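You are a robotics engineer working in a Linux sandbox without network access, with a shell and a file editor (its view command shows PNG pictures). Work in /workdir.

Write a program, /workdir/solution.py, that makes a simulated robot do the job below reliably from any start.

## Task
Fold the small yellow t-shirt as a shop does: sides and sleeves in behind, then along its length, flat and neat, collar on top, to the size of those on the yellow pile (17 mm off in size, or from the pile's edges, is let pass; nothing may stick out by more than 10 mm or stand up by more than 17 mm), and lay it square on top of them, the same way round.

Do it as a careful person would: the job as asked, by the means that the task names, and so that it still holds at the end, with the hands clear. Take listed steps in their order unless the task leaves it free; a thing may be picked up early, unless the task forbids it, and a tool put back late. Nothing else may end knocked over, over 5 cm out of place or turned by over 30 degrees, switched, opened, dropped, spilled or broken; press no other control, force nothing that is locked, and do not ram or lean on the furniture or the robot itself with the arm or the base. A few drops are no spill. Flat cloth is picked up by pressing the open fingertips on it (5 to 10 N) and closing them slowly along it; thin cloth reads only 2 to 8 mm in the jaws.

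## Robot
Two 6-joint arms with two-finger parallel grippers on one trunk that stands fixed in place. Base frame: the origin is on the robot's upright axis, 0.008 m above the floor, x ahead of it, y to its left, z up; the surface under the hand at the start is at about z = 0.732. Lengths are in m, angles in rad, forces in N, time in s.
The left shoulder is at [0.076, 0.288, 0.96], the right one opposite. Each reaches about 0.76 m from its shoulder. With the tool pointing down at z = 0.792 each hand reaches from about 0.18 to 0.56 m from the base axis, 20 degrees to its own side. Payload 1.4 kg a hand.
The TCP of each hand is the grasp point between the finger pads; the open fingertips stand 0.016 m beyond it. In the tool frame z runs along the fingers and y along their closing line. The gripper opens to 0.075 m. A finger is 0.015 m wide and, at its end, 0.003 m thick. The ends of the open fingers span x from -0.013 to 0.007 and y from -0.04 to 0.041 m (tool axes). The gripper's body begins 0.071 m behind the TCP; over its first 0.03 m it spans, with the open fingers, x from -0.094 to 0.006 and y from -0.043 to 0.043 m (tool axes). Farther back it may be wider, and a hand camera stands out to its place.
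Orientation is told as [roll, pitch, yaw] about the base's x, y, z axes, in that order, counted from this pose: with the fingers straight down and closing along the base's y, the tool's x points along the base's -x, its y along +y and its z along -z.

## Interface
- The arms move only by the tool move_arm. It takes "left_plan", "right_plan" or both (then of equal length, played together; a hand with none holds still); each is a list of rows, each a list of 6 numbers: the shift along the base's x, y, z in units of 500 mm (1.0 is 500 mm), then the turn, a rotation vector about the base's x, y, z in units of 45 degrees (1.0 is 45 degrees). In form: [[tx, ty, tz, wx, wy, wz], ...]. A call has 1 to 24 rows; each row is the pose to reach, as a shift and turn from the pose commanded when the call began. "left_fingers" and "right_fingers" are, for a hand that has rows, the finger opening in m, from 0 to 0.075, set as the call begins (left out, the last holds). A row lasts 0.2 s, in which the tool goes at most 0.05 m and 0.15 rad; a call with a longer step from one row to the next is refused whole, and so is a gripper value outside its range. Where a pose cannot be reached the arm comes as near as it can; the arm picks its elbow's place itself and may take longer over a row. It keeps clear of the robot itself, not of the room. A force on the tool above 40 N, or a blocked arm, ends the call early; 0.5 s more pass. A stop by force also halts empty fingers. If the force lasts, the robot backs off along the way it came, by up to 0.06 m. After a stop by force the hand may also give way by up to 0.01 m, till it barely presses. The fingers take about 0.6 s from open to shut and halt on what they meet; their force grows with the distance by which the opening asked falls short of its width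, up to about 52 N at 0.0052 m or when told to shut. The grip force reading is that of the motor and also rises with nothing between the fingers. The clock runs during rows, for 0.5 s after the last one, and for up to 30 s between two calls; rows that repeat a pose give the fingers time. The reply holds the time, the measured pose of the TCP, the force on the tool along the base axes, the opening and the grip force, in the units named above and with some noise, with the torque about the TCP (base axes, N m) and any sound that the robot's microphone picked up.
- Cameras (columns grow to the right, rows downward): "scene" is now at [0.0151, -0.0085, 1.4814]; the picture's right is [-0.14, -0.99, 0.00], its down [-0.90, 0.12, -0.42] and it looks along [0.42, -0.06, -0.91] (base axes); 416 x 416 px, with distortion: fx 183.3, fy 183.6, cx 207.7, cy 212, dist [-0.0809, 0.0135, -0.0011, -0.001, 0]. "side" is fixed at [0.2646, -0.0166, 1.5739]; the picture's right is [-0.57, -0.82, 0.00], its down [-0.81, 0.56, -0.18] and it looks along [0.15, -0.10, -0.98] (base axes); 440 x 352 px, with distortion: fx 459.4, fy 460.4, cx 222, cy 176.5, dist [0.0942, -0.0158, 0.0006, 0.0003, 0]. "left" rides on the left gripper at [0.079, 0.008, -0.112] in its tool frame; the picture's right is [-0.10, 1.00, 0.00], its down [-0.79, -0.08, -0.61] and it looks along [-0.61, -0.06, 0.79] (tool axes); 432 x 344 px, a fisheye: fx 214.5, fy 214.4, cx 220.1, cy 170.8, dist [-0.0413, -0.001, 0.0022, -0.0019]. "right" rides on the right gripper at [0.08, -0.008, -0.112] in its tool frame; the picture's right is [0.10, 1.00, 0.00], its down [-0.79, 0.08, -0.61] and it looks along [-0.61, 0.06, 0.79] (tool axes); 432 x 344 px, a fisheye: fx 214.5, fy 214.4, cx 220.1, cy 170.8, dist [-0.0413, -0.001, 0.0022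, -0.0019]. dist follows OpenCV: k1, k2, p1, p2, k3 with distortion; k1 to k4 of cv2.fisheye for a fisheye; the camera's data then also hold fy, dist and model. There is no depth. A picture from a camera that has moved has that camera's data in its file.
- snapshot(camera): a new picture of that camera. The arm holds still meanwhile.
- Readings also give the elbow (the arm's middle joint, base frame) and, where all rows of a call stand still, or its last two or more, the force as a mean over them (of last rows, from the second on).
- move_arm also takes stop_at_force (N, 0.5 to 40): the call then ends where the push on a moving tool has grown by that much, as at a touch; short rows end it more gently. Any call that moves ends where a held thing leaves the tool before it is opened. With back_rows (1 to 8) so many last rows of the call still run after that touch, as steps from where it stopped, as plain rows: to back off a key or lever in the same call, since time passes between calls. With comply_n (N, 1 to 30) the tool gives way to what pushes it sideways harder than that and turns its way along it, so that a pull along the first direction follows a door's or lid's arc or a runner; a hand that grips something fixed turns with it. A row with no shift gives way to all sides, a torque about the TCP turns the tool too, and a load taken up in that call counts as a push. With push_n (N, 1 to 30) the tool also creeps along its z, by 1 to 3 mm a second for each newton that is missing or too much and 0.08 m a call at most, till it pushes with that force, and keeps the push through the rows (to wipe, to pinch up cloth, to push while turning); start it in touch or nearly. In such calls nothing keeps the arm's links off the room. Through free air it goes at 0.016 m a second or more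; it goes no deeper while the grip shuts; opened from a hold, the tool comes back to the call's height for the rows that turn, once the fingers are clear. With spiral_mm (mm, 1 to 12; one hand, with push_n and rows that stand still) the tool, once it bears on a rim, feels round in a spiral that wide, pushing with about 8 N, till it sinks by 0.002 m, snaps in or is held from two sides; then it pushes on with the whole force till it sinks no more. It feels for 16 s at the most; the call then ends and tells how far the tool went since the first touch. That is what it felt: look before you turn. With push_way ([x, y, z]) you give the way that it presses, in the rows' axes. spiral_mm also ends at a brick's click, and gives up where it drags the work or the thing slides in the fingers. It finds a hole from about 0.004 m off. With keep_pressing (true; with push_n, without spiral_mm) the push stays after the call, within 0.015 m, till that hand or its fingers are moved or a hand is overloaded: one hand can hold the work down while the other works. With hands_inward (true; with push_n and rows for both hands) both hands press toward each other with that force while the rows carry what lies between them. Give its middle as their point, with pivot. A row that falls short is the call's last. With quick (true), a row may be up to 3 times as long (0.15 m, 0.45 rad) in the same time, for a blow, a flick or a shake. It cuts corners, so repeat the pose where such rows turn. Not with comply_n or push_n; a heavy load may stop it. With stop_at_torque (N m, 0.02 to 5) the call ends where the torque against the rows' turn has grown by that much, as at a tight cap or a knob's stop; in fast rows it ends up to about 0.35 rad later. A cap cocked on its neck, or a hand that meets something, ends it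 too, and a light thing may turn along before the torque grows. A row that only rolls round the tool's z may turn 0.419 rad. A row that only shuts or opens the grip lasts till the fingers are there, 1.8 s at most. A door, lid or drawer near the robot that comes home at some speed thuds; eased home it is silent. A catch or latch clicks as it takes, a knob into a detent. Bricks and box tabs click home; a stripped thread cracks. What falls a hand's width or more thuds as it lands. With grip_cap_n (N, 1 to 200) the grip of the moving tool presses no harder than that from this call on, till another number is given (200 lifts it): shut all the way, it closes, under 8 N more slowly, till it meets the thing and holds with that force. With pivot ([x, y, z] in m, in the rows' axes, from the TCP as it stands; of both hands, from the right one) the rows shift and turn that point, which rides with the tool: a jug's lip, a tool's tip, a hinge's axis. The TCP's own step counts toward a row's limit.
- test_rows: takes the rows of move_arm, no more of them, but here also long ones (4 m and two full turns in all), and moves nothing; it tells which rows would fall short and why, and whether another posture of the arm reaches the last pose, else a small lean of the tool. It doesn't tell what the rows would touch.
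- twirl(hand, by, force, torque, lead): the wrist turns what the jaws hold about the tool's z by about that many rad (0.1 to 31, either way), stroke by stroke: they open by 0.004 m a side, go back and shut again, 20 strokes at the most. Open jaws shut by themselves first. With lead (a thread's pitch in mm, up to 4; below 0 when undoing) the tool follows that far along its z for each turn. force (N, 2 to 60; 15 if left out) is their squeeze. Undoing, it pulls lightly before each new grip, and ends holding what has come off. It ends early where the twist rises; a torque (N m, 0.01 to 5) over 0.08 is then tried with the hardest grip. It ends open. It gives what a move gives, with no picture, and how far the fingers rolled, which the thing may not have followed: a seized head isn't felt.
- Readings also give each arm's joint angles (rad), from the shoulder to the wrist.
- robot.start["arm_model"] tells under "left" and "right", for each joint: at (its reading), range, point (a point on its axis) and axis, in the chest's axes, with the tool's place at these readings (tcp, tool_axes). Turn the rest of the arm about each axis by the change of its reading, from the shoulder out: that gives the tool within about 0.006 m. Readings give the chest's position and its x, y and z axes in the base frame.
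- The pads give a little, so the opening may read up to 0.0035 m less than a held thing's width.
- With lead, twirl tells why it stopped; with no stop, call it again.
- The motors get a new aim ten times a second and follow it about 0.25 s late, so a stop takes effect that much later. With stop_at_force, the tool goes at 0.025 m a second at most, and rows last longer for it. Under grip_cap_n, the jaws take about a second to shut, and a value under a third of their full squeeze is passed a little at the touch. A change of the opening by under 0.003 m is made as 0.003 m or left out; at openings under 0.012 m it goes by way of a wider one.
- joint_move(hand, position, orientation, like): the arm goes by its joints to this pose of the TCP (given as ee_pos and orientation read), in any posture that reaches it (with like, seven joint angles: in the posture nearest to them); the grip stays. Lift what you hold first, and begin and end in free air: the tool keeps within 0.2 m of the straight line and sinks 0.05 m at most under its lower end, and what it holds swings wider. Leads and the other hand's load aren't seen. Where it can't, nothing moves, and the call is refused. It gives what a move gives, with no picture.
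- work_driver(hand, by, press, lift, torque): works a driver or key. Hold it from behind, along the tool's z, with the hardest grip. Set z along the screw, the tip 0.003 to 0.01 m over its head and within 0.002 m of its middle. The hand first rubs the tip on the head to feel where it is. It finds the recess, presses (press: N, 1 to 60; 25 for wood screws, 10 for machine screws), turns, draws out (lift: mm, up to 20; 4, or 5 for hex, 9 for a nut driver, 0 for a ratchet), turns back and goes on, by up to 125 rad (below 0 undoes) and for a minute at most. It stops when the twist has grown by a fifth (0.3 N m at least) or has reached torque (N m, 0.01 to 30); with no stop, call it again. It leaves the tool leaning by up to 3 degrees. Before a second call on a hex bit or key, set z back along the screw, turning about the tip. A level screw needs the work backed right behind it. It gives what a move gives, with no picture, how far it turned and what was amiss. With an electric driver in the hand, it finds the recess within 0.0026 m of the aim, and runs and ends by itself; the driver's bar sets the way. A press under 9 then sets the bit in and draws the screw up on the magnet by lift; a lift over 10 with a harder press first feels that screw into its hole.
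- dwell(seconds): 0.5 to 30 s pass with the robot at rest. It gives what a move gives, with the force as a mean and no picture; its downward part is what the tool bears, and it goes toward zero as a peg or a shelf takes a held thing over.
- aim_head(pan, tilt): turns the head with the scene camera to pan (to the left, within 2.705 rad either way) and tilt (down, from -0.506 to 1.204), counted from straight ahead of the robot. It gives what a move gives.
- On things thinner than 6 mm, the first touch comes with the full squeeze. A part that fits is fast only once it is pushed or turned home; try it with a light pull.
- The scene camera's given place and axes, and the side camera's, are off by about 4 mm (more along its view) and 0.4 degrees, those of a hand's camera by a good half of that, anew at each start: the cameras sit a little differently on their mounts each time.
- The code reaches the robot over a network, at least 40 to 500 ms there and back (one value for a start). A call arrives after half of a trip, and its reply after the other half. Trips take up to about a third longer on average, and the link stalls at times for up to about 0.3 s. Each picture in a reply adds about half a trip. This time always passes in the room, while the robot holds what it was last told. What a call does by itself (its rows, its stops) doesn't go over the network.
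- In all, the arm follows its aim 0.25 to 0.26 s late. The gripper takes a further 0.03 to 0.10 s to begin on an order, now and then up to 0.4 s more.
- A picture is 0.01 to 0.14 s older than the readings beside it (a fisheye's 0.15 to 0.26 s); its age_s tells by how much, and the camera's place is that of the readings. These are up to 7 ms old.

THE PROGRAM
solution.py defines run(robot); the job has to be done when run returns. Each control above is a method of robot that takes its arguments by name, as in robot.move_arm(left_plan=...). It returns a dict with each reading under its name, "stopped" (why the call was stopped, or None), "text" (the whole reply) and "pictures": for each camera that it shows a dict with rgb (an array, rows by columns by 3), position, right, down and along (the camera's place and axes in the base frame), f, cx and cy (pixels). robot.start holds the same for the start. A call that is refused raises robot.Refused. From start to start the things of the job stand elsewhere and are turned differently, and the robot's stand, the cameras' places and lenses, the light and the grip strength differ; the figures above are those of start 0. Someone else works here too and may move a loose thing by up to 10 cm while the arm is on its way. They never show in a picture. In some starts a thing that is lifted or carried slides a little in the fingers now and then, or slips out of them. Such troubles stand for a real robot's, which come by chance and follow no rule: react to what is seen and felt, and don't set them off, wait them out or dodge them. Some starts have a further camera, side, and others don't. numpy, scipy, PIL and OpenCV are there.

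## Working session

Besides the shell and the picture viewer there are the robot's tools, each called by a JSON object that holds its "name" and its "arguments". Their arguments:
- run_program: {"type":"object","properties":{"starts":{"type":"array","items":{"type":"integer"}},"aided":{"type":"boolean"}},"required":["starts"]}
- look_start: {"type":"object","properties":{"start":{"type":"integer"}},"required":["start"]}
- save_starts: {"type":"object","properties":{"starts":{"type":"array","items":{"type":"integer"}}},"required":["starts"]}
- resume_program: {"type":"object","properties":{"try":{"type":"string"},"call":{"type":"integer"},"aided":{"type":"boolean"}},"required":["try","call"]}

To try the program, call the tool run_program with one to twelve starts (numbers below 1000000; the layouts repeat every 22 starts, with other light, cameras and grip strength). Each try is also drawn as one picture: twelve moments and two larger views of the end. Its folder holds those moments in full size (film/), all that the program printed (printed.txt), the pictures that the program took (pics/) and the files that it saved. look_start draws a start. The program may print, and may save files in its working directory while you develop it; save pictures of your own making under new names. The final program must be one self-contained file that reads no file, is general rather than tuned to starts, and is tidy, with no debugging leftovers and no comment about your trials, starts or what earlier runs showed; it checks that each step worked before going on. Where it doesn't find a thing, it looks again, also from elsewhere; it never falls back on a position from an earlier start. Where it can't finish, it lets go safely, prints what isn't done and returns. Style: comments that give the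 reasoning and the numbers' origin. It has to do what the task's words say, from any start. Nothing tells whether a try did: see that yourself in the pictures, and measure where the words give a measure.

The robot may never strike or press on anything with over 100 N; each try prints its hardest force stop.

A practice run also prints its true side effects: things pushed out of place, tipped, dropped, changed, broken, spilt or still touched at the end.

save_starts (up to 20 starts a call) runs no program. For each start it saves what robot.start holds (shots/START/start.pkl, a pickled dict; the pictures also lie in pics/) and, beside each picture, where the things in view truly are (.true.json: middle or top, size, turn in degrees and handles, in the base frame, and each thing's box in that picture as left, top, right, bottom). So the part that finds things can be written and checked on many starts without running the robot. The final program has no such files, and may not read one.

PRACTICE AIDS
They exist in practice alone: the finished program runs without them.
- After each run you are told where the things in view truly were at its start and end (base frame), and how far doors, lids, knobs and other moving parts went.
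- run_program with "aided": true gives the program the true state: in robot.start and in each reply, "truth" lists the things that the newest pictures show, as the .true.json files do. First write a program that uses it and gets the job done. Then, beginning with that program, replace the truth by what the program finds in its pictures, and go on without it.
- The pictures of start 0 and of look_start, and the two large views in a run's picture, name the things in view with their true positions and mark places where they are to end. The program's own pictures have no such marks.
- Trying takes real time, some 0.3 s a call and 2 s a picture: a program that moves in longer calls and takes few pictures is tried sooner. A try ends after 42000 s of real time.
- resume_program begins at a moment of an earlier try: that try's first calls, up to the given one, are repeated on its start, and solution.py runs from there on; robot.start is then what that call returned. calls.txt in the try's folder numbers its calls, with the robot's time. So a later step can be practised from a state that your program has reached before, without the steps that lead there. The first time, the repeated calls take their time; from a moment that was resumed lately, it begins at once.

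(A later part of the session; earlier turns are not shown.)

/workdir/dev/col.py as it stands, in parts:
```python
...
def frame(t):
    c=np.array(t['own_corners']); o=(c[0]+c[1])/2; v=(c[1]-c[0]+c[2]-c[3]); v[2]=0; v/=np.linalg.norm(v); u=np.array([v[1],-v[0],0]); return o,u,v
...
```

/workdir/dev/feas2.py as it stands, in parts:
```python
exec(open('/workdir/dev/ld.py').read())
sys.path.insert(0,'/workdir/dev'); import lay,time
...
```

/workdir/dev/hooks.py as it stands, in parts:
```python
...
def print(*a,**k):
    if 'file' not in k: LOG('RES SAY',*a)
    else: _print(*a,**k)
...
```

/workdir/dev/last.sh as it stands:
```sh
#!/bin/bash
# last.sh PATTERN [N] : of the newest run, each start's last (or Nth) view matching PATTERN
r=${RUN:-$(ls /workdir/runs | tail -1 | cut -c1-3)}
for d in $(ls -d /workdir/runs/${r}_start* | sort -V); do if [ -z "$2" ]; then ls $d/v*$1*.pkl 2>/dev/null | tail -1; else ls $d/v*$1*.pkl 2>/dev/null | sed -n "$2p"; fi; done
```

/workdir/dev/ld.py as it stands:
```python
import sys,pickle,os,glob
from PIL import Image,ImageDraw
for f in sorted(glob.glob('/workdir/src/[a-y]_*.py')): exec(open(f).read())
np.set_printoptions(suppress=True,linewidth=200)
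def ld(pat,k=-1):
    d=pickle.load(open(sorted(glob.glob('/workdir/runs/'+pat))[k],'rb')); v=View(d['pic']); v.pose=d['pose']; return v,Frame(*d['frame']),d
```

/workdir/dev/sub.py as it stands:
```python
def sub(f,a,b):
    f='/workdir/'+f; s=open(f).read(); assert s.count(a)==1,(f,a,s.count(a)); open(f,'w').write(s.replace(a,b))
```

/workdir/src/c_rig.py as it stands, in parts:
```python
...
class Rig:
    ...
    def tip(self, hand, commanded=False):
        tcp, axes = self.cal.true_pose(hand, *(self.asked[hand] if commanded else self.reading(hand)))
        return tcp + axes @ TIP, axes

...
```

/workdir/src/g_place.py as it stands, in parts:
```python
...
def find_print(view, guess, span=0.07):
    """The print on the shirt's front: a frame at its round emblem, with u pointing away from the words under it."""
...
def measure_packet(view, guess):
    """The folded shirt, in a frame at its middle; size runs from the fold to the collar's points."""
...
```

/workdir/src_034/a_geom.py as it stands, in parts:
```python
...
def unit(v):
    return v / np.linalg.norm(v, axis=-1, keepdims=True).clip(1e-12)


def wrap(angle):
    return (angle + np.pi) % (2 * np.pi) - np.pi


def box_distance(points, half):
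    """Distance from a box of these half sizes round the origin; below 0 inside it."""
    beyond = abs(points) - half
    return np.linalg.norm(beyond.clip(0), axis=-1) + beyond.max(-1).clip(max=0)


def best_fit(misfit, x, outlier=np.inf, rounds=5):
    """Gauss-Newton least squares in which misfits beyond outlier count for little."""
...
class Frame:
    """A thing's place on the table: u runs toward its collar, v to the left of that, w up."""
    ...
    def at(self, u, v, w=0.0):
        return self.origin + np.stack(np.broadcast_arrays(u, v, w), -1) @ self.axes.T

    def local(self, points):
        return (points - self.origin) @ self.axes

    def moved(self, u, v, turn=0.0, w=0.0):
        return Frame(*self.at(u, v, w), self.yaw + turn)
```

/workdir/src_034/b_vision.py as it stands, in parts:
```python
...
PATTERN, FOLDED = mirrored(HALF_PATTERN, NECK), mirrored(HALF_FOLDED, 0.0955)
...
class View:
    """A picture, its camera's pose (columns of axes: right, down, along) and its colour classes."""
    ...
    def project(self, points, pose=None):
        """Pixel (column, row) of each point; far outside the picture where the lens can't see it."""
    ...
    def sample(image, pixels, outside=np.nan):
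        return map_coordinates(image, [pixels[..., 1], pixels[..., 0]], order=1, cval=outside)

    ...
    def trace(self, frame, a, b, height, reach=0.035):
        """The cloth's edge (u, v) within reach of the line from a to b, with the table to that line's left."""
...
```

View /tmp/a.png

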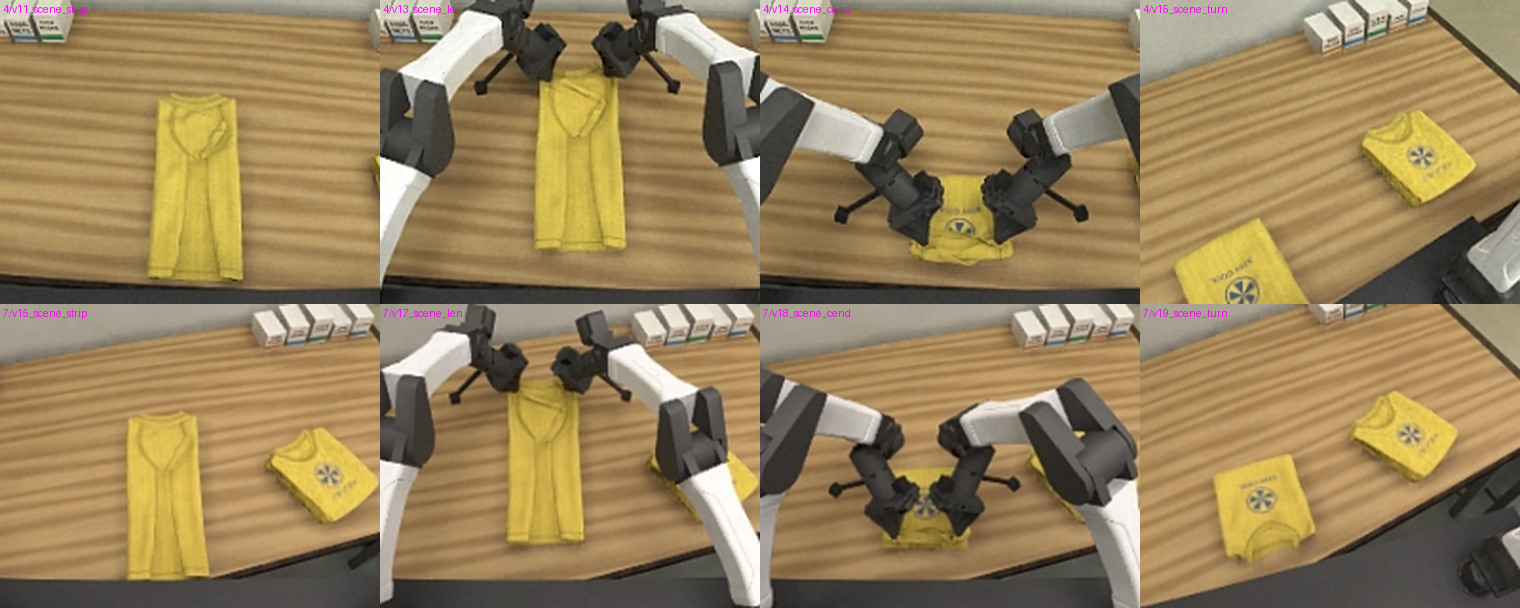

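```bash
cd /workdir && cat > dev/dr.py <<'E'
"""dr.py starts... : the drag's views from above in the pile's frame"""
exec(open('/workdir/dev/ld.py').read())
r=os.environ.get('RUN') or sorted(os.listdir('/workdir/runs'))[-1][:3]
rows=[]; N=int(os.environ.get('W',250))
for s in sys.argv[1:]:
    fs=sorted(glob.glob(f'/workdir/runs/{r}_start{s}/v*t_packet.pkl'))[-1:]+sorted(glob.glob(f'/workdir/runs/{r}_start{s}/v*_drag.pkl')+glob.glob(f'/workdir/runs/{r}_start{s}/v*t_laid.pkl'))
    P=ld(fs[-1].split('runs/')[1])[1].moved(0.22,0); row=[]
    for f in fs:
        v,F,d=ld(f.split('runs/')[1]); q=0.42/N; far='packet' in f
        g=0.27-np.arange(N)*q+0.15*far
        uv=v.project(P.at(g[:,None],g,-0.025 if far else 0.02)).astype(np.float32); a=cv2.remap(d['pic']['rgb'],uv[...,0],uv[...,1],2); a=(a*(210/np.percentile(a[...,0],90))).clip(0,255).astype(np.uint8)
        cv2.polylines(a,[np.int32((g[0]-FOLDED[:,::-1])/q)],True,(0,0,255)); cv2.putText(a,f.split('start')[1][:-4],(3,10),0,0.35,(255,0,255))
        cv2.circle(a,tuple(np.int32((g[0]-P.local(d['tips']['right'][0])[1::-1])/q).tolist()),2,(255,0,0),-1); row.append(a)
    if os.environ.get('RAW'): row.append(cv2.resize(pickle.load(open(fs[2],'rb'))['pic']['rgb'],(N*432//344,N)))
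    rows.append(np.hstack(row))
w=max(a.shape[1] for a in rows); Image.fromarray(np.vstack([np.pad(a,((0,0),(0,w-a.shape[1]),(0,0))) for a in rows])).save('/tmp/a.png')
E
RUN=041 RAW=1 W=230 python3 dev/dr.py 7 15 12 13; grep -h "goal" runs/041_start{7,15,12,13}/log.txt
```

```text
RES goal 0.0 [-78 146] 147 156
RES goal 0.0 [10 105] 7.1 133
RES goal 0.0 [2 0] 0.5 39
RES goal 0.0 [-578 310] -154 405
RES goal 0.0 [-164 171] -77 174
RES goal 0.0 [-107 154] -4.6 180
RES goal 0.0 [12 2] 2.1 48
RES goal 0.0 [-201 262] 168 277
RES goal 0.0 [-1 6] 88 42
RES goal 0.0 [2 -2] 2.3 38
RES goal 28.6 [-388 386] 171 313
RES goal 22.9 [-15 0] 91 33
RES goal 17.2 [16 11] 64 68
RES goal 22.9 [45 -17] 31 81
RES goal 22.9 [22 -4] 13.2 55
RES goal 22.9 [6 -5] -1.7 43
```

View /tmp/a.png

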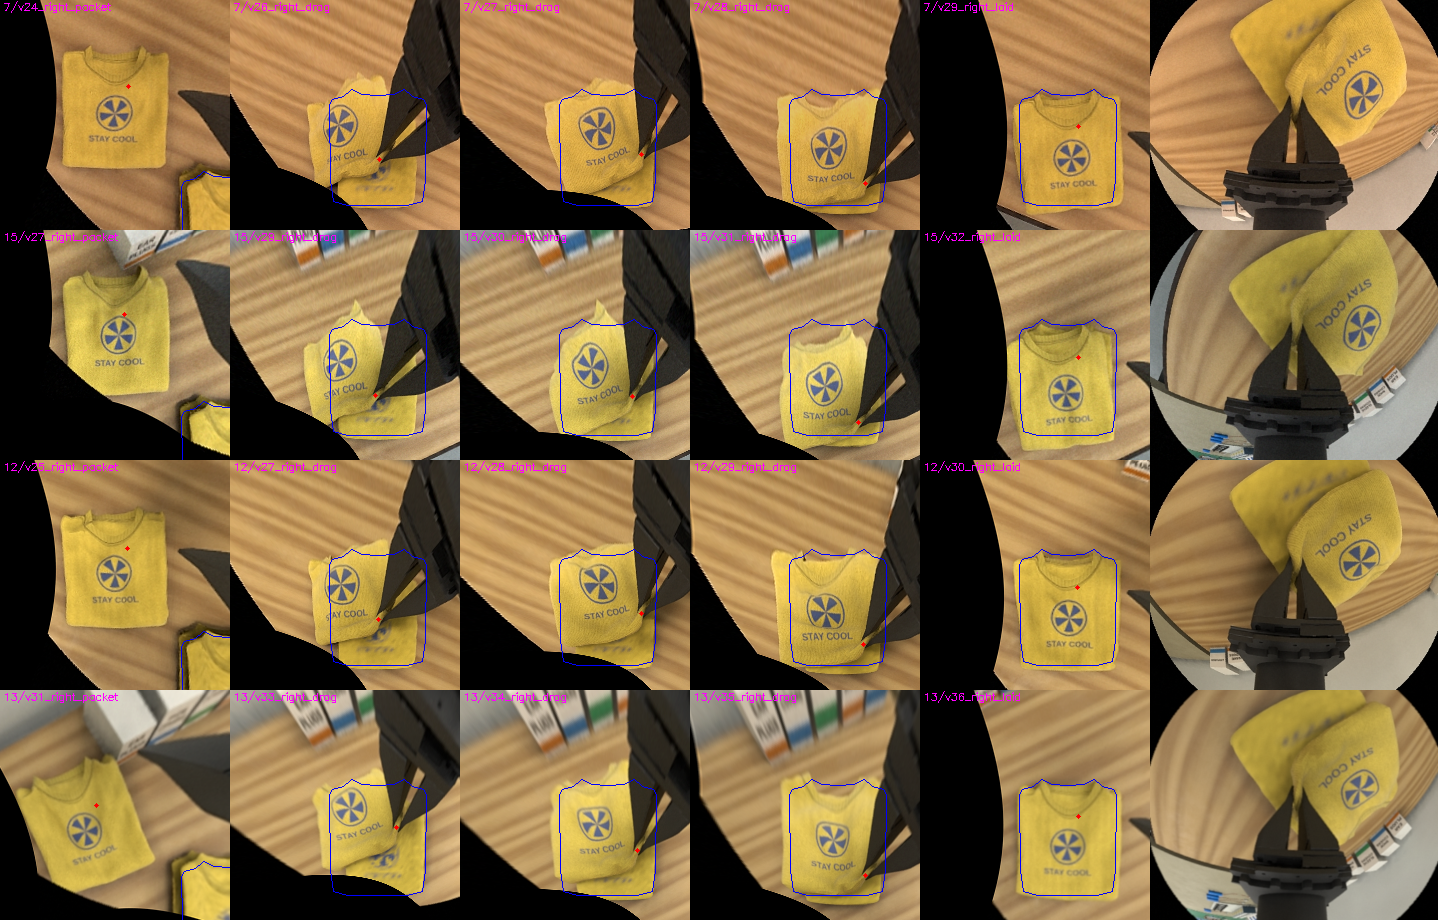

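```bash
cd /workdir && cat > dev/trk.py <<'E'
exec(open('/workdir/dev/ld.py').read())
import time
def NOTE(*a): pass
r=os.environ.get('RUN') or sorted(os.listdir('/workdir/runs'))[-1][:3]
GU,GV=np.meshgrid(np.arange(-0.072,0.046,0.002),np.arange(-0.052,0.053,0.002),indexing='ij')
USE=(np.hypot(GU,GV)<0.042)|(box_distance(np.stack([GU+0.045,GV],-1),[0.016,0.044])<0)
def ink(view,F,blur,x=np.zeros(7)):
    pts=F.moved(*x[:4]).at(GU+x[6]*GV,GV+x[6]*GU,x[4]*GU+x[5]*GV)
    a=View.sample(np.float64(view.rgb[...,0]-view.rgb[...,2])/(view.rgb.sum(-1)+30),view.project(pts),0.0)
    a=(1-a/np.percentile(a,70)-0.15).clip(0,0.8)
    return cv2.GaussianBlur(a*USE,(0,0),blur).ravel()
def track(v0,E0,v,F):
    x=np.zeros(7)
    for blur in (4,2,1):
        t=ink(v0,E0,blur); t/=np.linalg.norm(t)
        x,rest=best_fit(lambda x:np.append(unit(ink(v,F,blur,x))-t,x[3:]*[1,0.1,0.1,0.5]),x,rounds=5)
    return F.moved(*x[:4]),x,np.linalg.norm(rest[:-4])
if __name__=='__main__':
  for s in sys.argv[1:]:
    v0,F,d=ld(f'{r}_start{s}/v*t_packet.pkl'); pk=measure_packet(v0,F.moved(0.22,0))
    e=find_print(v0,pk.frame.moved(0,0,w=0.025)); E0=Frame(*e.origin,pk.frame.yaw); em=pk.frame.local(e.origin)[:2]
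    a=ink(v0,E0,0.3).reshape(GU.shape)*(np.hypot(GU,GV)<0.039); rad=np.sqrt((a*(GU**2+GV**2)).sum()/a.sum())
    print(s,'emblem',(em*1e3).round(),'rms r %.2f'%(rad*1e3))
    for f in sorted(glob.glob(f'/workdir/runs/{r}_start{s}/v*t_drag.pkl')+glob.glob(f'/workdir/runs/{r}_start{s}/v*t_laid.pkl')):
        v,P,d=ld(f.split('runs/')[1]); P=P.moved(0.22,0); T=P.moved(0,0,0.77); tip=P.local(d['tips']['right'][0])
        g=P.moved(tip[0]+0.085,tip[1]+0.07,w=0.025) if 'drag' in f else P.moved(0,0,w=0.025)
        t0=time.time(); e=find_print(v,g); G,x,res=track(v0,E0,v,e); C=G.moved(*-em)
        t=[t for t in d['truth'] or [] if 'own_corners' in t]
        tc=(T.local(np.mean(t[0]['corners'],0))[:2]*1e3).round() if t else ''; nk=(C.local(np.array(t[0]['neck']))[:2]*1e3).round() if t else ''
        print('  tip',(T.local(d['tips']['right'][0])*1e3).round(),'centre',(T.local(C.origin)*1e3).round(),'yaw %.1f'%np.degrees(wrap(C.yaw-P.yaw)),'tilt/shear',np.degrees(x[4:]).round(),'res %.2f'%res,'true',tc,'neck',nk)
E
RUN=041 python3 dev/trk.py 0 4 7 9 11 12 13 15 | sed 's/\. /  /g; s/\.\]/]/g'
```

```text
0 emblem [-15   -1] rms r 21.66
  tip [-17   11   22] centre [31  25  43] yaw -134.5 tilt/shear [  5  -11   -8] res 0.25 true [76  16] neck [-98   80]
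  tip [-56  -24   21] centre [44  -6  11] yaw 86.5 tilt/shear [ 14  -14    2] res 0.35 true [37  -4] neck [ 11  -90]
  tip [-84   13   21] centre [ 3  13  28] yaw 4.2 tilt/shear [1  6  1] res 0.25 true [12  17] neck [101   -4]
  tip [ 12  -39  214] centre [-15   -1   19] yaw 1.3 tilt/shear [-6  -9  -0] res 0.15 true [-17    8] neck [94   2]
4 emblem [ 4  -1] rms r 21.80
  tip [-27   21   21] centre [83  10  26] yaw -138.8 tilt/shear [ 9   5  -2] res 0.22 true [80  18] neck [-73   75]
  tip [-64  -11   20] centre [ 48  -16   21] yaw 160.4 tilt/shear [-3   8   0] res 0.27 true [42   5] neck [-83  -48]
  tip [-91   18   20] centre [22  -7  18] yaw 151.2 tilt/shear [-4   6  -2] res 0.27 true [22  12] neck [-88  -52]
  tip [ 15  -41  216] centre [-5  -4  21] yaw 3.0 tilt/shear [ -8  -13   -1] res 0.07 true [-8   6] neck [116   -5]
7 emblem [-11    2] rms r 21.24
  tip [-17   13   22] centre [51  32  37] yaw -131.3 tilt/shear [ 5  -0  -4] res 0.20 true [86  21] neck [-89   91]
  tip [-52  -36   20] centre [ 44  -17   24] yaw 19.0 tilt/shear [12  -0   0] res 0.26 true [46  -5] neck [91  -0]
  tip [-82    9   20] centre [16   5  23] yaw 3.8 tilt/shear [11  -2   0] res 0.23 true [23  14] neck [105   -0]
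  tip [ 14  -42  215] centre [-8   1  31] yaw 5.2 tilt/shear [-2   5   1] res 0.11 true [-8   9] neck [102    1]
9 emblem [-7   2] rms r 21.81
  tip [-17   20   20] centre [55  33  38] yaw -141.9 tilt/shear [ 7   1  -0] res 0.26 true [83  10] neck [-89   77]
  tip [-53  -28   21] centre [28  -2  34] yaw 156.4 tilt/shear [ 2  -2   7] res 0.30 true [ 47  -16] neck [-88  -63]
  tip [-82   13   20] centre [ 4  20  38] yaw 66.8 tilt/shear [-8   1  -3] res 0.32 true [20  13] neck [  45  -113]
  tip [ 15  -41  216] centre [-9  -2  32] yaw 0.5 tilt/shear [-1   1   4] res 0.10 true [-13    6] neck [99  -1]
11 emblem [-15    4] rms r 21.16
  tip [-14   11   21] centre [44  32  35] yaw -129.9 tilt/shear [ 1  -2  -7] res 0.24 true [86  19] neck [-97   83]
  tip [-49  -32   20] centre [ 40  -21   27] yaw 14.9 tilt/shear [7  1  2] res 0.20 true [48  -8] neck [93  16]
  tip [-80   14   20] centre [13   8  24] yaw 3.6 tilt/shear [ 9  -2   2] res 0.20 true [20  16] neck [101    6]
  tip [ 15  -41  215] centre [-11   -2   26] yaw 3.3 tilt/shear [7  5  1] res 0.07 true [-8   6] neck [98   8]
12 emblem [-9   3] rms r 21.05
  tip [-16   13   23] centre [52  31  37] yaw -134.5 tilt/shear [ 1  -2  -6] res 0.23 true [86  15] neck [-91   89]
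  tip [-50  -36   21] centre [31  -7  29] yaw 158.8 tilt/shear [  1  -10    1] res 0.24 true [ 51  -15] neck [-98  -60]
  tip [-81   13   23] centre [ 1  21  34] yaw -1.8 tilt/shear [ 1  -5   7] res 0.31 true [21  19] neck [110   10]
  tip [ 14  -39  214] centre [-8   4  23] yaw 1.7 tilt/shear [ 4  -9   0] res 0.08 true [-7  10] neck [99   3]
13 emblem [-11    6] rms r 21.42
  tip [ -9  -38   19] centre [50   4  32] yaw -121.4 tilt/shear [ 4  -1  -4] res 0.27 true [85  -3] neck [-106    78]
  tip [-54  -22   20] centre [ 38  -14   23] yaw 14.5 tilt/shear [-1  10  -2] res 0.22 true [45  -2] neck [103   -0]
  tip [-84   11   20] centre [ 7  -3  22] yaw 2.7 tilt/shear [-1  11  -2] res 0.23 true [15   6] neck [107   -3]
  tip [ 14  -41  218] centre [-6  -1  15] yaw -0.1 tilt/shear [ -1  -17   -0] res 0.07 true [-10    4] neck [103   -1]
15 emblem [-7  -0] rms r 22.66
  tip [-21   26   21] centre [67  30  18] yaw -138.3 tilt/shear [ 4  17   3] res 0.28 true [81  28] neck [-94   60]
  tip [-56   -9   22] centre [17  11  31] yaw -124.4 tilt/shear [ 2   7  -2] res 0.33 true [42  21] neck [-105    69]
  tip [-85   29   21] centre [ 8  27  26] yaw 6.6 tilt/shear [ 4  -4   1] res 0.22 true [17  28] neck [110    0]
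  tip [ 13  -39  217] centre [-11   19   19] yaw 6.4 tilt/shear [-0  -8   1] res 0.13 true [-10   32] neck [103    7]
```

```bash
cd /workdir && python3 - <<'E'
exec(open('dev/sub.py').read())
sub('dev/trk.py',"e=find_print(v,g); G","e=Frame(*find_print(v,g).origin,g.yaw+0.1); G")
sub('dev/trk.py',"[1,0.1,0.1,0.5]","[1,0.2,0.2,0.5]")
E
RUN=041 python3 dev/trk.py 0 4 7 9 11 12 13 15 | sed 's/\. /  /g; s/\.\]/]/g; s/  */ /g'
```

```text
0 emblem [-15 -1] rms r 21.66
 tip [-17 11 22] centre [66 14 34] yaw 2.2 tilt/shear [ 1 -6 4] res 0.19 true [76 16] neck [93 -7]
 tip [-56 -24 21] centre [ 33 -18 26] yaw 10.6 tilt/shear [6 3 1] res 0.25 true [37 -4] neck [93 5]
 tip [-84 13 21] centre [ 2 14 29] yaw 3.2 tilt/shear [1 4 1] res 0.25 true [12 17] neck [102 -2]
 tip [ 12 -39 214] centre [-15 -1 20] yaw 1.4 tilt/shear [-4 -7 0] res 0.15 true [-17 8] neck [94 2]
4 emblem [ 4 -1] rms r 21.80
 tip [-27 21 21] centre [74 16 29] yaw 6.6 tilt/shear [-3 -7 -1] res 0.22 true [80 18] neck [114 -19]
 tip [-64 -11 20] centre [40 -8 24] yaw 15.3 tilt/shear [-1 -9 -1] res 0.26 true [42 5] neck [106 -11]
 tip [-91 18 20] centre [ 9 6 26] yaw 6.0 tilt/shear [-3 -7 -2] res 0.28 true [22 12] neck [121 -10]
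 tip [ 15 -41 216] centre [-5 -3 22] yaw 3.3 tilt/shear [ -5 -10 -0] res 0.08 true [-8 6] neck [116 -5]
7 emblem [-11 2] rms r 21.24
 tip [-17 13 22] centre [78 20 29] yaw 5.6 tilt/shear [ 7 -14 5] res 0.23 true [86 21] neck [ 99 -12]
 tip [-52 -36 20] centre [ 43 -17 24] yaw 18.9 tilt/shear [11 -1 0] res 0.26 true [46 -5] neck [92 -0]
 tip [-82 9 20] centre [16 6 23] yaw 3.7 tilt/shear [11 -2 0] res 0.23 true [23 14] neck [105 0]
 tip [ 14 -42 215] centre [-8 1 31] yaw 5.2 tilt/shear [-2 4 1] res 0.11 true [-8 9] neck [102 1]
9 emblem [-7 2] rms r 21.81
 tip [-17 20 20] centre [68 23 37] yaw 4.9 tilt/shear [-0 0 2] res 0.27 true [83 10] neck [101 -16]
 tip [-53 -28 21] centre [ 35 -16 32] yaw 19.3 tilt/shear [ 2 14 -2] res 0.30 true [ 47 -16] neck [95 -5]
 tip [-82 13 20] centre [ 5 9 33] yaw 5.1 tilt/shear [ 2 9 -1] res 0.27 true [20 13] neck [114 -6]
 tip [ 15 -41 216] centre [-9 -2 32] yaw 0.6 tilt/shear [-1 1 4] res 0.10 true [-13 6] neck [99 -1]
11 emblem [-15 4] rms r 21.16
 tip [-14 11 21] centre [74 14 29] yaw 5.7 tilt/shear [ 6 -13 4] res 0.19 true [86 19] neck [93 4]
 tip [-49 -32 20] centre [ 40 -21 27] yaw 14.9 tilt/shear [7 1 2] res 0.20 true [48 -8] neck [94 16]
 tip [-80 14 20] centre [13 8 24] yaw 3.7 tilt/shear [ 9 -2 2] res 0.20 true [20 16] neck [101 6]
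 tip [ 15 -41 215] centre [-11 -3 25] yaw 3.0 tilt/shear [5 4 1] res 0.07 true [-8 6] neck [98 9]
12 emblem [-9 3] rms r 21.05
 tip [-16 13 23] centre [71 18 32] yaw 1.7 tilt/shear [ 3 -12 5] res 0.16 true [86 15] neck [104 -5]
 tip [-50 -36 21] centre [ 37 -23 31] yaw 11.4 tilt/shear [5 2 3] res 0.18 true [ 51 -15] neck [102 8]
 tip [-81 13 23] centre [ 5 19 31] yaw 0.3 tilt/shear [ 1 -2 5] res 0.31 true [21 19] neck [107 5]
 tip [ 14 -39 214] centre [-8 4 24] yaw 1.7 tilt/shear [ 4 -7 0] res 0.08 true [-7 10] neck [99 3]
13 emblem [-11 6] rms r 21.42
 tip [ -9 -38 19] centre [74 -9 30] yaw 21.4 tilt/shear [-2 -3 3] res 0.18 true [85 -3] neck [105 5]
 tip [-54 -22 20] centre [ 38 -13 23] yaw 14.1 tilt/shear [-1 9 -1] res 0.22 true [45 -2] neck [103 1]
 tip [-84 11 20] centre [ 7 -2 23] yaw 2.2 tilt/shear [-1 10 -2] res 0.23 true [15 6] neck [107 -2]
 tip [ 14 -41 218] centre [-6 -0 17] yaw -0.1 tilt/shear [ 0 -13 -0] res 0.08 true [-10 4] neck [103 -1]
15 emblem [-7 -0] rms r 22.66
 tip [-21 26 21] centre [73 31 25] yaw 5.8 tilt/shear [ 1 -15 4] res 0.21 true [81 28] neck [108 2]
 tip [-56 -9 22] centre [38 8 25] yaw 19.7 tilt/shear [ 6 -6 1] res 0.24 true [42 21] neck [106 -0]
 tip [-85 29 21] centre [ 8 27 26] yaw 6.6 tilt/shear [ 4 -4 1] res 0.22 true [17 28] neck [110 0]
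 tip [ 13 -39 217] centre [-10 19 20] yaw 6.5 tilt/shear [ 1 -5 2] res 0.13 true [-10 32] neck [103 6]
```

```bash
cd /workdir && ls runs | cut -c1-3 | uniq -c | awk '{printf "%s:%s ",$2,$1}'; echo; for r in 030 031 032 033 034 041; do echo "== $r $(grep -h '^CP = ' runs/${r}_start*/solution.py | head -1 | cut -c6-230)"; grep -h -A2 '^VAR' $(ls runs/${r}_start*/solution.py | head -1) | cut -c1-250; RUN=$r python3 dev/fan.py 2>/dev/null | awk '{printf "%s:%s  ",$1,$7}'; echo; done
```

```text
003:1 004:1 006:6 007:6 008:1 009:2 010:8 011:12 012:8 013:8 014:8 015:12 016:1 017:4 018:2 019:12 020:1 021:1 022:1 023:1 024:1 025:12 026:1 027:1 028:1 029:12 030:12 031:12 032:1 033:1 034:12 035:1 036:1 037:1 038:1 039:1 040:1 041:12 
== 030 dict(op=0.044, inset=0.021, h0=1.0, h1=2.0, k=0.45, hend=0.03, a1=0.2, sweep=0.03, op2=0.022, draw=0.11, allow=0.03)
0:  4:  7:  9:  11:  13:  15:  19:  41:  63:  85:  107:  
== 031 dict(op=0.044, inset=0.021, h0=1.0, h1=2.0, hend=0.03, a1=0.2, sweep=0.03, op2=0.022, draw=0.08, top=0.2, dv=0.0, end=0.0)
VAR={4:dict(DP=dict(a1=0.8,sweep=0.02)),
 7:dict(DP=dict(op=0.06,out=0.006)),
 9:dict(DP=dict(a1=0.8,sweep=0.02,top=0.09)),
0:-1/16/h49  1:-23/8/h48  4:-11/-5/h48  6:-9/-35/h59  7:-13/4/h49  9:-8/2/h44  10:  11:1/8/h45  12:  13:-10/-8/h39  15:13/-9/h47  20:-1/11/h43  
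== 032 dict(op=0.044, inset=0.021, h0=1.0, h1=2.0, hend=0.03, a1=0.2, sweep=0.03, op2=0.022, draw=0.08, top=0.2, dv=0.0, end=0.0)
11:  
== 033 dict(op=0.044, inset=0.021, h0=1.0, h1=2.0, hend=0.03, a1=0.2, sweep=0.03, op2=0.022, draw=0.08, top=0.2, dv=0.0, end=0.0)
11:  
== 034 dict(n=11, bulge=0.05, deep=0.0, zs=0.0, op=0.044, inset=0.021, h0=0.9, h1=2.0, hend=0.03, a1=0.2, sweep=0.03, op2=0.022, draw=0.08, top=0.2, dv=0.003, end=0.0)
VAR={0:dict(CP=dict(n=5)),
 1:dict(CP=dict(draw=0.06,bulge=0.1),DP=dict(op=0.05,a=0.15)),
 4:dict(CP=dict(draw=0.06,bulge=0.1,n=5),DP=dict(a1=0.7,sweep=0.02)),
0:-2/11/h50  1:0/19/h42  4:-13/48/h43  6:-14/25/h41  7:9/33/h44  9:3/28/h48  10:-39/29/h47  11:-12/32/h43  12:13/30/h42  13:8/36/h38  15:12/15/h38  20:-17/21/h42  
== 041 dict(n=11, bulge=0.05, deep=0.0, zs=0.0, op=0.044, inset=0.021, h0=0.9, h1=2.0, hend=0.03, a1=0.2, sweep=0.03, op2=0.022, draw=0.07, top=0.2, dv=0.001, end=0.0, aside=-0.002)
VAR={}
for k,s in enumerate([0,1,4,6,7,9,10,11,12,13,15,20]):
    VAR[s]=dict(CP=[dict(a1=0.5,h1=2.0),dict(a1=0.2,h1=1.6),dict(a1=0.5,h1=1.6),dict(a1=0.5,h1=2.0,hend=0.022,sweep=0.04)][k%4])
0:16/10/h42  1:  4:9/85/h34  6:  7:4/26/h38  9:-5/33/h47  10:  11:-7/16/h48  12:23/24/h36  13:7/35/h43  15:-5/36/h41  20:  
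```

```bash
cd /workdir && cat > dev/fo.py <<'E'
exec(open('/workdir/dev/ld.py').read())
import re
for r in sys.argv[1:]:
  for d in sorted(glob.glob(f'/workdir/runs/{r}_start*'),key=lambda s:int(s.split('start')[1])):
    if not glob.glob(d+'/v*cend.pkl') or not glob.glob(d+'/v*turn.pkl'): continue
    v,F,D=ld(d.split('runs/')[1]+'/v*cend.pkl'); G=F.moved(0.305,0,np.pi)
    e=v.trace(G,(0.2,0.06),(0.2,-0.06),0.02,0.05)
    T=lambda D:[t for t in D['truth'] if 'own_corners' in t][0]
    t=T(D); t2=T(ld(d.split('runs/')[1]+'/v*turn.pkl',0)[2])
    L=re.findall(r'RES packet (\d+)',open(d+'/log.txt').read())[:1]
    print(r,d.split('start')[1],len(e),'fold %.0f'%(np.median(e[:,0])*1e3),'true',np.sort(G.local(np.array(t['corners']))[:,0]*1e3)[2:].round(),'hem %.0f'%(G.local(np.mean(t['own_corners'][:2],0))[0]*1e3),'after',np.sort(G.local(np.array(t2['corners']))[:,0]*1e3)[2:].round(),'neck %.0f'%(G.local(np.array(t2['neck']))[0]*1e3),L)
E
python3 dev/fo.py 034 041
```

```text
034 0 0 fold nan true [101. 121.] hem -71 after [105. 123.] neck -83 ['214']
034 1 26 fold 174 true [167. 169.] hem 5 after [157. 158.] neck -20 ['234']
034 4 0 fold nan true [127. 136.] hem -35 after [128. 138.] neck -83 ['225']
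034 6 0 fold nan true [109. 118.] hem -56 after [109. 120.] neck -76 ['219']
034 7 26 fold 197 true [186. 192.] hem 12 after [188. 193.] neck -20 ['218']
034 9 18 fold 156 true [141. 155.] hem -21 after [128. 140.] neck -65 ['218']
034 10 26 fold 161 true [154. 159.] hem -15 after [143. 145.] neck -61 ['217']
034 11 0 fold nan true [128. 136.] hem -46 after [105. 114.] neck -101 ['214']
034 12 26 fold 162 true [153. 156.] hem -20 after [142. 144.] neck -61 ['220']
034 13 9 fold 154 true [129. 145.] hem -32 after [112. 130.] neck -87 ['225']
034 15 0 fold nan true [110. 115.] hem -56 after [77. 80.] neck -87 ['228']
034 20 0 fold nan true [134. 139.] hem -39 after [116. 120.] neck -80 ['214']
041 0 21 fold 171 true [149. 173.] hem -19 after [147. 176.] neck -34 ['216']
041 4 18 fold 155 true [145. 149.] hem -9 after [144. 147.] neck -94 ['247']
041 7 26 fold 180 true [169. 176.] hem -8 after [170. 176.] neck -35 ['219']
041 9 26 fold 176 true [162. 168.] hem -8 after [164. 169.] neck -41 ['223']
041 11 26 fold 173 true [157. 172.] hem -17 after [127. 155.] neck -58 ['220']
041 12 24 fold 175 true [157. 174.] hem -8 after [158. 175.] neck -36 ['216']
041 13 26 fold 179 true [166. 167.] hem -5 after [166. 168.] neck -42 ['224']
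041 15 25 fold 174 true [165. 168.] hem -10 after [167. 168.] neck -46 ['229']
numpy/_core/fromnumeric.py:3860: RuntimeWarning: Mean of empty slice.
  return _methods._mean(a, axis=axis, dtype=dtype,
numpy/_core/_methods.py:144: RuntimeWarning: invalid value encountered in scalar divide
  ret = ret.dtype.type(ret / rcount)
```

```bash
cd /workdir && python3 - <<'E'
from PIL import Image
im=Image.open('runs/041_start9/film.png'); print(im.size, Image.open('runs/041_start9/film/'+sorted(__import__('os').listdir('runs/041_start9/film'))[-1]).size)
E
RUN=041 python3 dev/fan.py; grep -v rehearsal runs/041_start9/log.txt | grep -E "truth|RES (strip|edge|pinched)" | sed 's/.*top/top/' | tr '\n' ' '; echo; grep -v rehearsal runs/041_start7/log.txt | grep -E "truth|RES (strip|edge|pinched)" | sed 's/.*top/top/' | tr '\n' ' '; export RUN=041; W=150 python3 dev/top.py $(dev/last.sh strip)
```

```text
(1280, 1000) (640, 400)
0 strip hem 11 neck 11: 16/10/h42 (+0°)16/10/h42 (+151°)20/11/h42 (+0°)20/11/h42 (+4°)20/11/h43 (+5°)1/7/h36
1
4 strip hem -15 neck 5: 9/85/h34 (+0°)9/85/h34 (-85°)7/84/h35 (+0°)7/84/h35 (-63°)3/84/h36 (+0°)3/84/h36 (-28°)4/84/h36 (+4°)-16/85/h35
6
7 strip hem 6 neck -5: 4/26/h38 (+0°)4/26/h38 (-140°)1/26/h37 (+0°)1/26/h37 (-7°)2/25/h37 (+9°)-15/22/h34
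9 strip hem 15 neck 4: -5/33/h47 (+0°)-5/33/h47 (+87°)-4/33/h46 (+0°)-4/33/h46 (+76°)-2/34/h46 (+0°)-2/34/h46 (+6°)-2/35/h46 (+10°)-23/28/h41
10
11 strip hem 9 neck 1: -7/16/h48 (+0°)-7/16/h48 (-83°)-8/14/h47 (+0°)-8/14/h47 (-82°)-9/14/h46 (+0°)-20/10/h42
12 strip hem 8 neck -1: 23/24/h36 (+0°)23/24/h36 (-83°)23/23/h35 (+0°)23/23/h35 (-83°)22/22/h35 (-0°)15/14/h30
13 strip hem 25 neck -5: 7/35/h43 (+0°)7/35/h43 (-86°)8/35/h42 (+0°)8/35/h42 (-35°)9/35/h42 (+0°)9/35/h42 (-33°)9/34/h42 (+0°)9/34/h42 (-18°)9/33/h40 (+0°)9/33/h40 (-12°)9/34/h40 (-20°)-7/31/h34
15 strip hem 19 neck 7: -5/36/h41 (+0°)-5/36/h41 (+77°)-6/35/h40 (+0°)-6/35/h40 (+73°)-5/35/h39 (+0°)-5/35/h39 (+5°)-4/36/h38 (+11°)-25/29/h32
20
top 15 top 15 top 15 top 39 RES pinched -1 r 3.2 [-12 -19] -3.0 [331 211] top 34 RES edge [-8 -1] 47 top 25 top 25 top 36 RES pinched 1 l 3.0 [-7 12] 2.0 [327 218] top 40 RES edge [-1 -1] 48 top 30 RES strip [162 183] [83 84 84 90 92] [75 84 86 89 91] [417 -1] top 30 top 94 top 54 top 47 top 47 top 46 top 46 top 46 top 46 top 46 top 46 top 41 
top 14 top 14 top 14 top 13 top 13 top 29 RES pinched -1 l 2.6 [-2 -16] -1.7 [323 215] top 34 RES edge [0 0] 48 top 31 top 31 top 36 RES pinched 1 l 3.2 [-3 15] 2.4 [323 217] top 40 RES edge [1 1] 48 top 33 RES strip [167 182] [87 85 87 90 92] [83 86 88 90 90] [413 3] top 33 top 31 RES strip [164 183] [84 84 88 90 90] [86 83 85 90 92] [425 15] top 31 top 87 top 52 top 38 top 38 top 37 top 37 top 37 top 37 top 34 
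```

View /tmp/a.png

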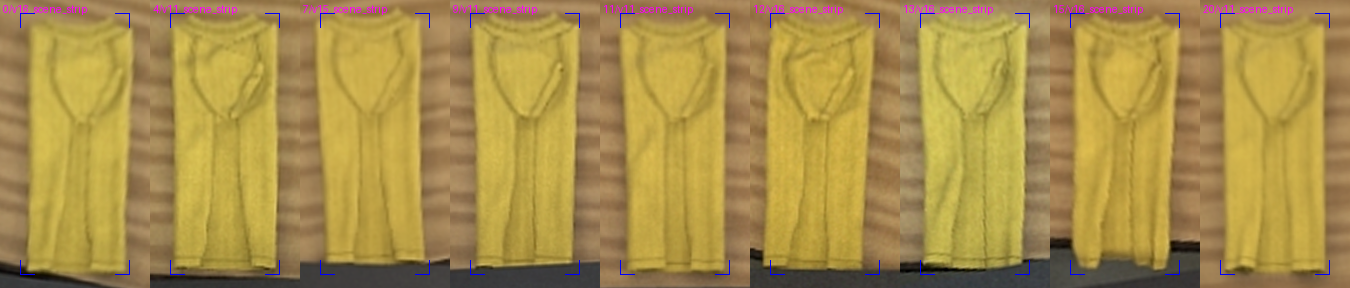

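```bash
cd /workdir && python3 - <<'E'
from PIL import Image
M=Image.new('RGB',(1280,800))
for k,s in enumerate((9,11)): M.paste(Image.open(f'runs/041_start{s}/film.png').crop((0,600,1280,1000)),(0,400*k))
M.save('/tmp/b.png')
E
export RUN=041; W=380 python3 dev/top.py runs/041_start{9,11,0,12}/v*t_laid.pkl
```

```text
(no output)
```

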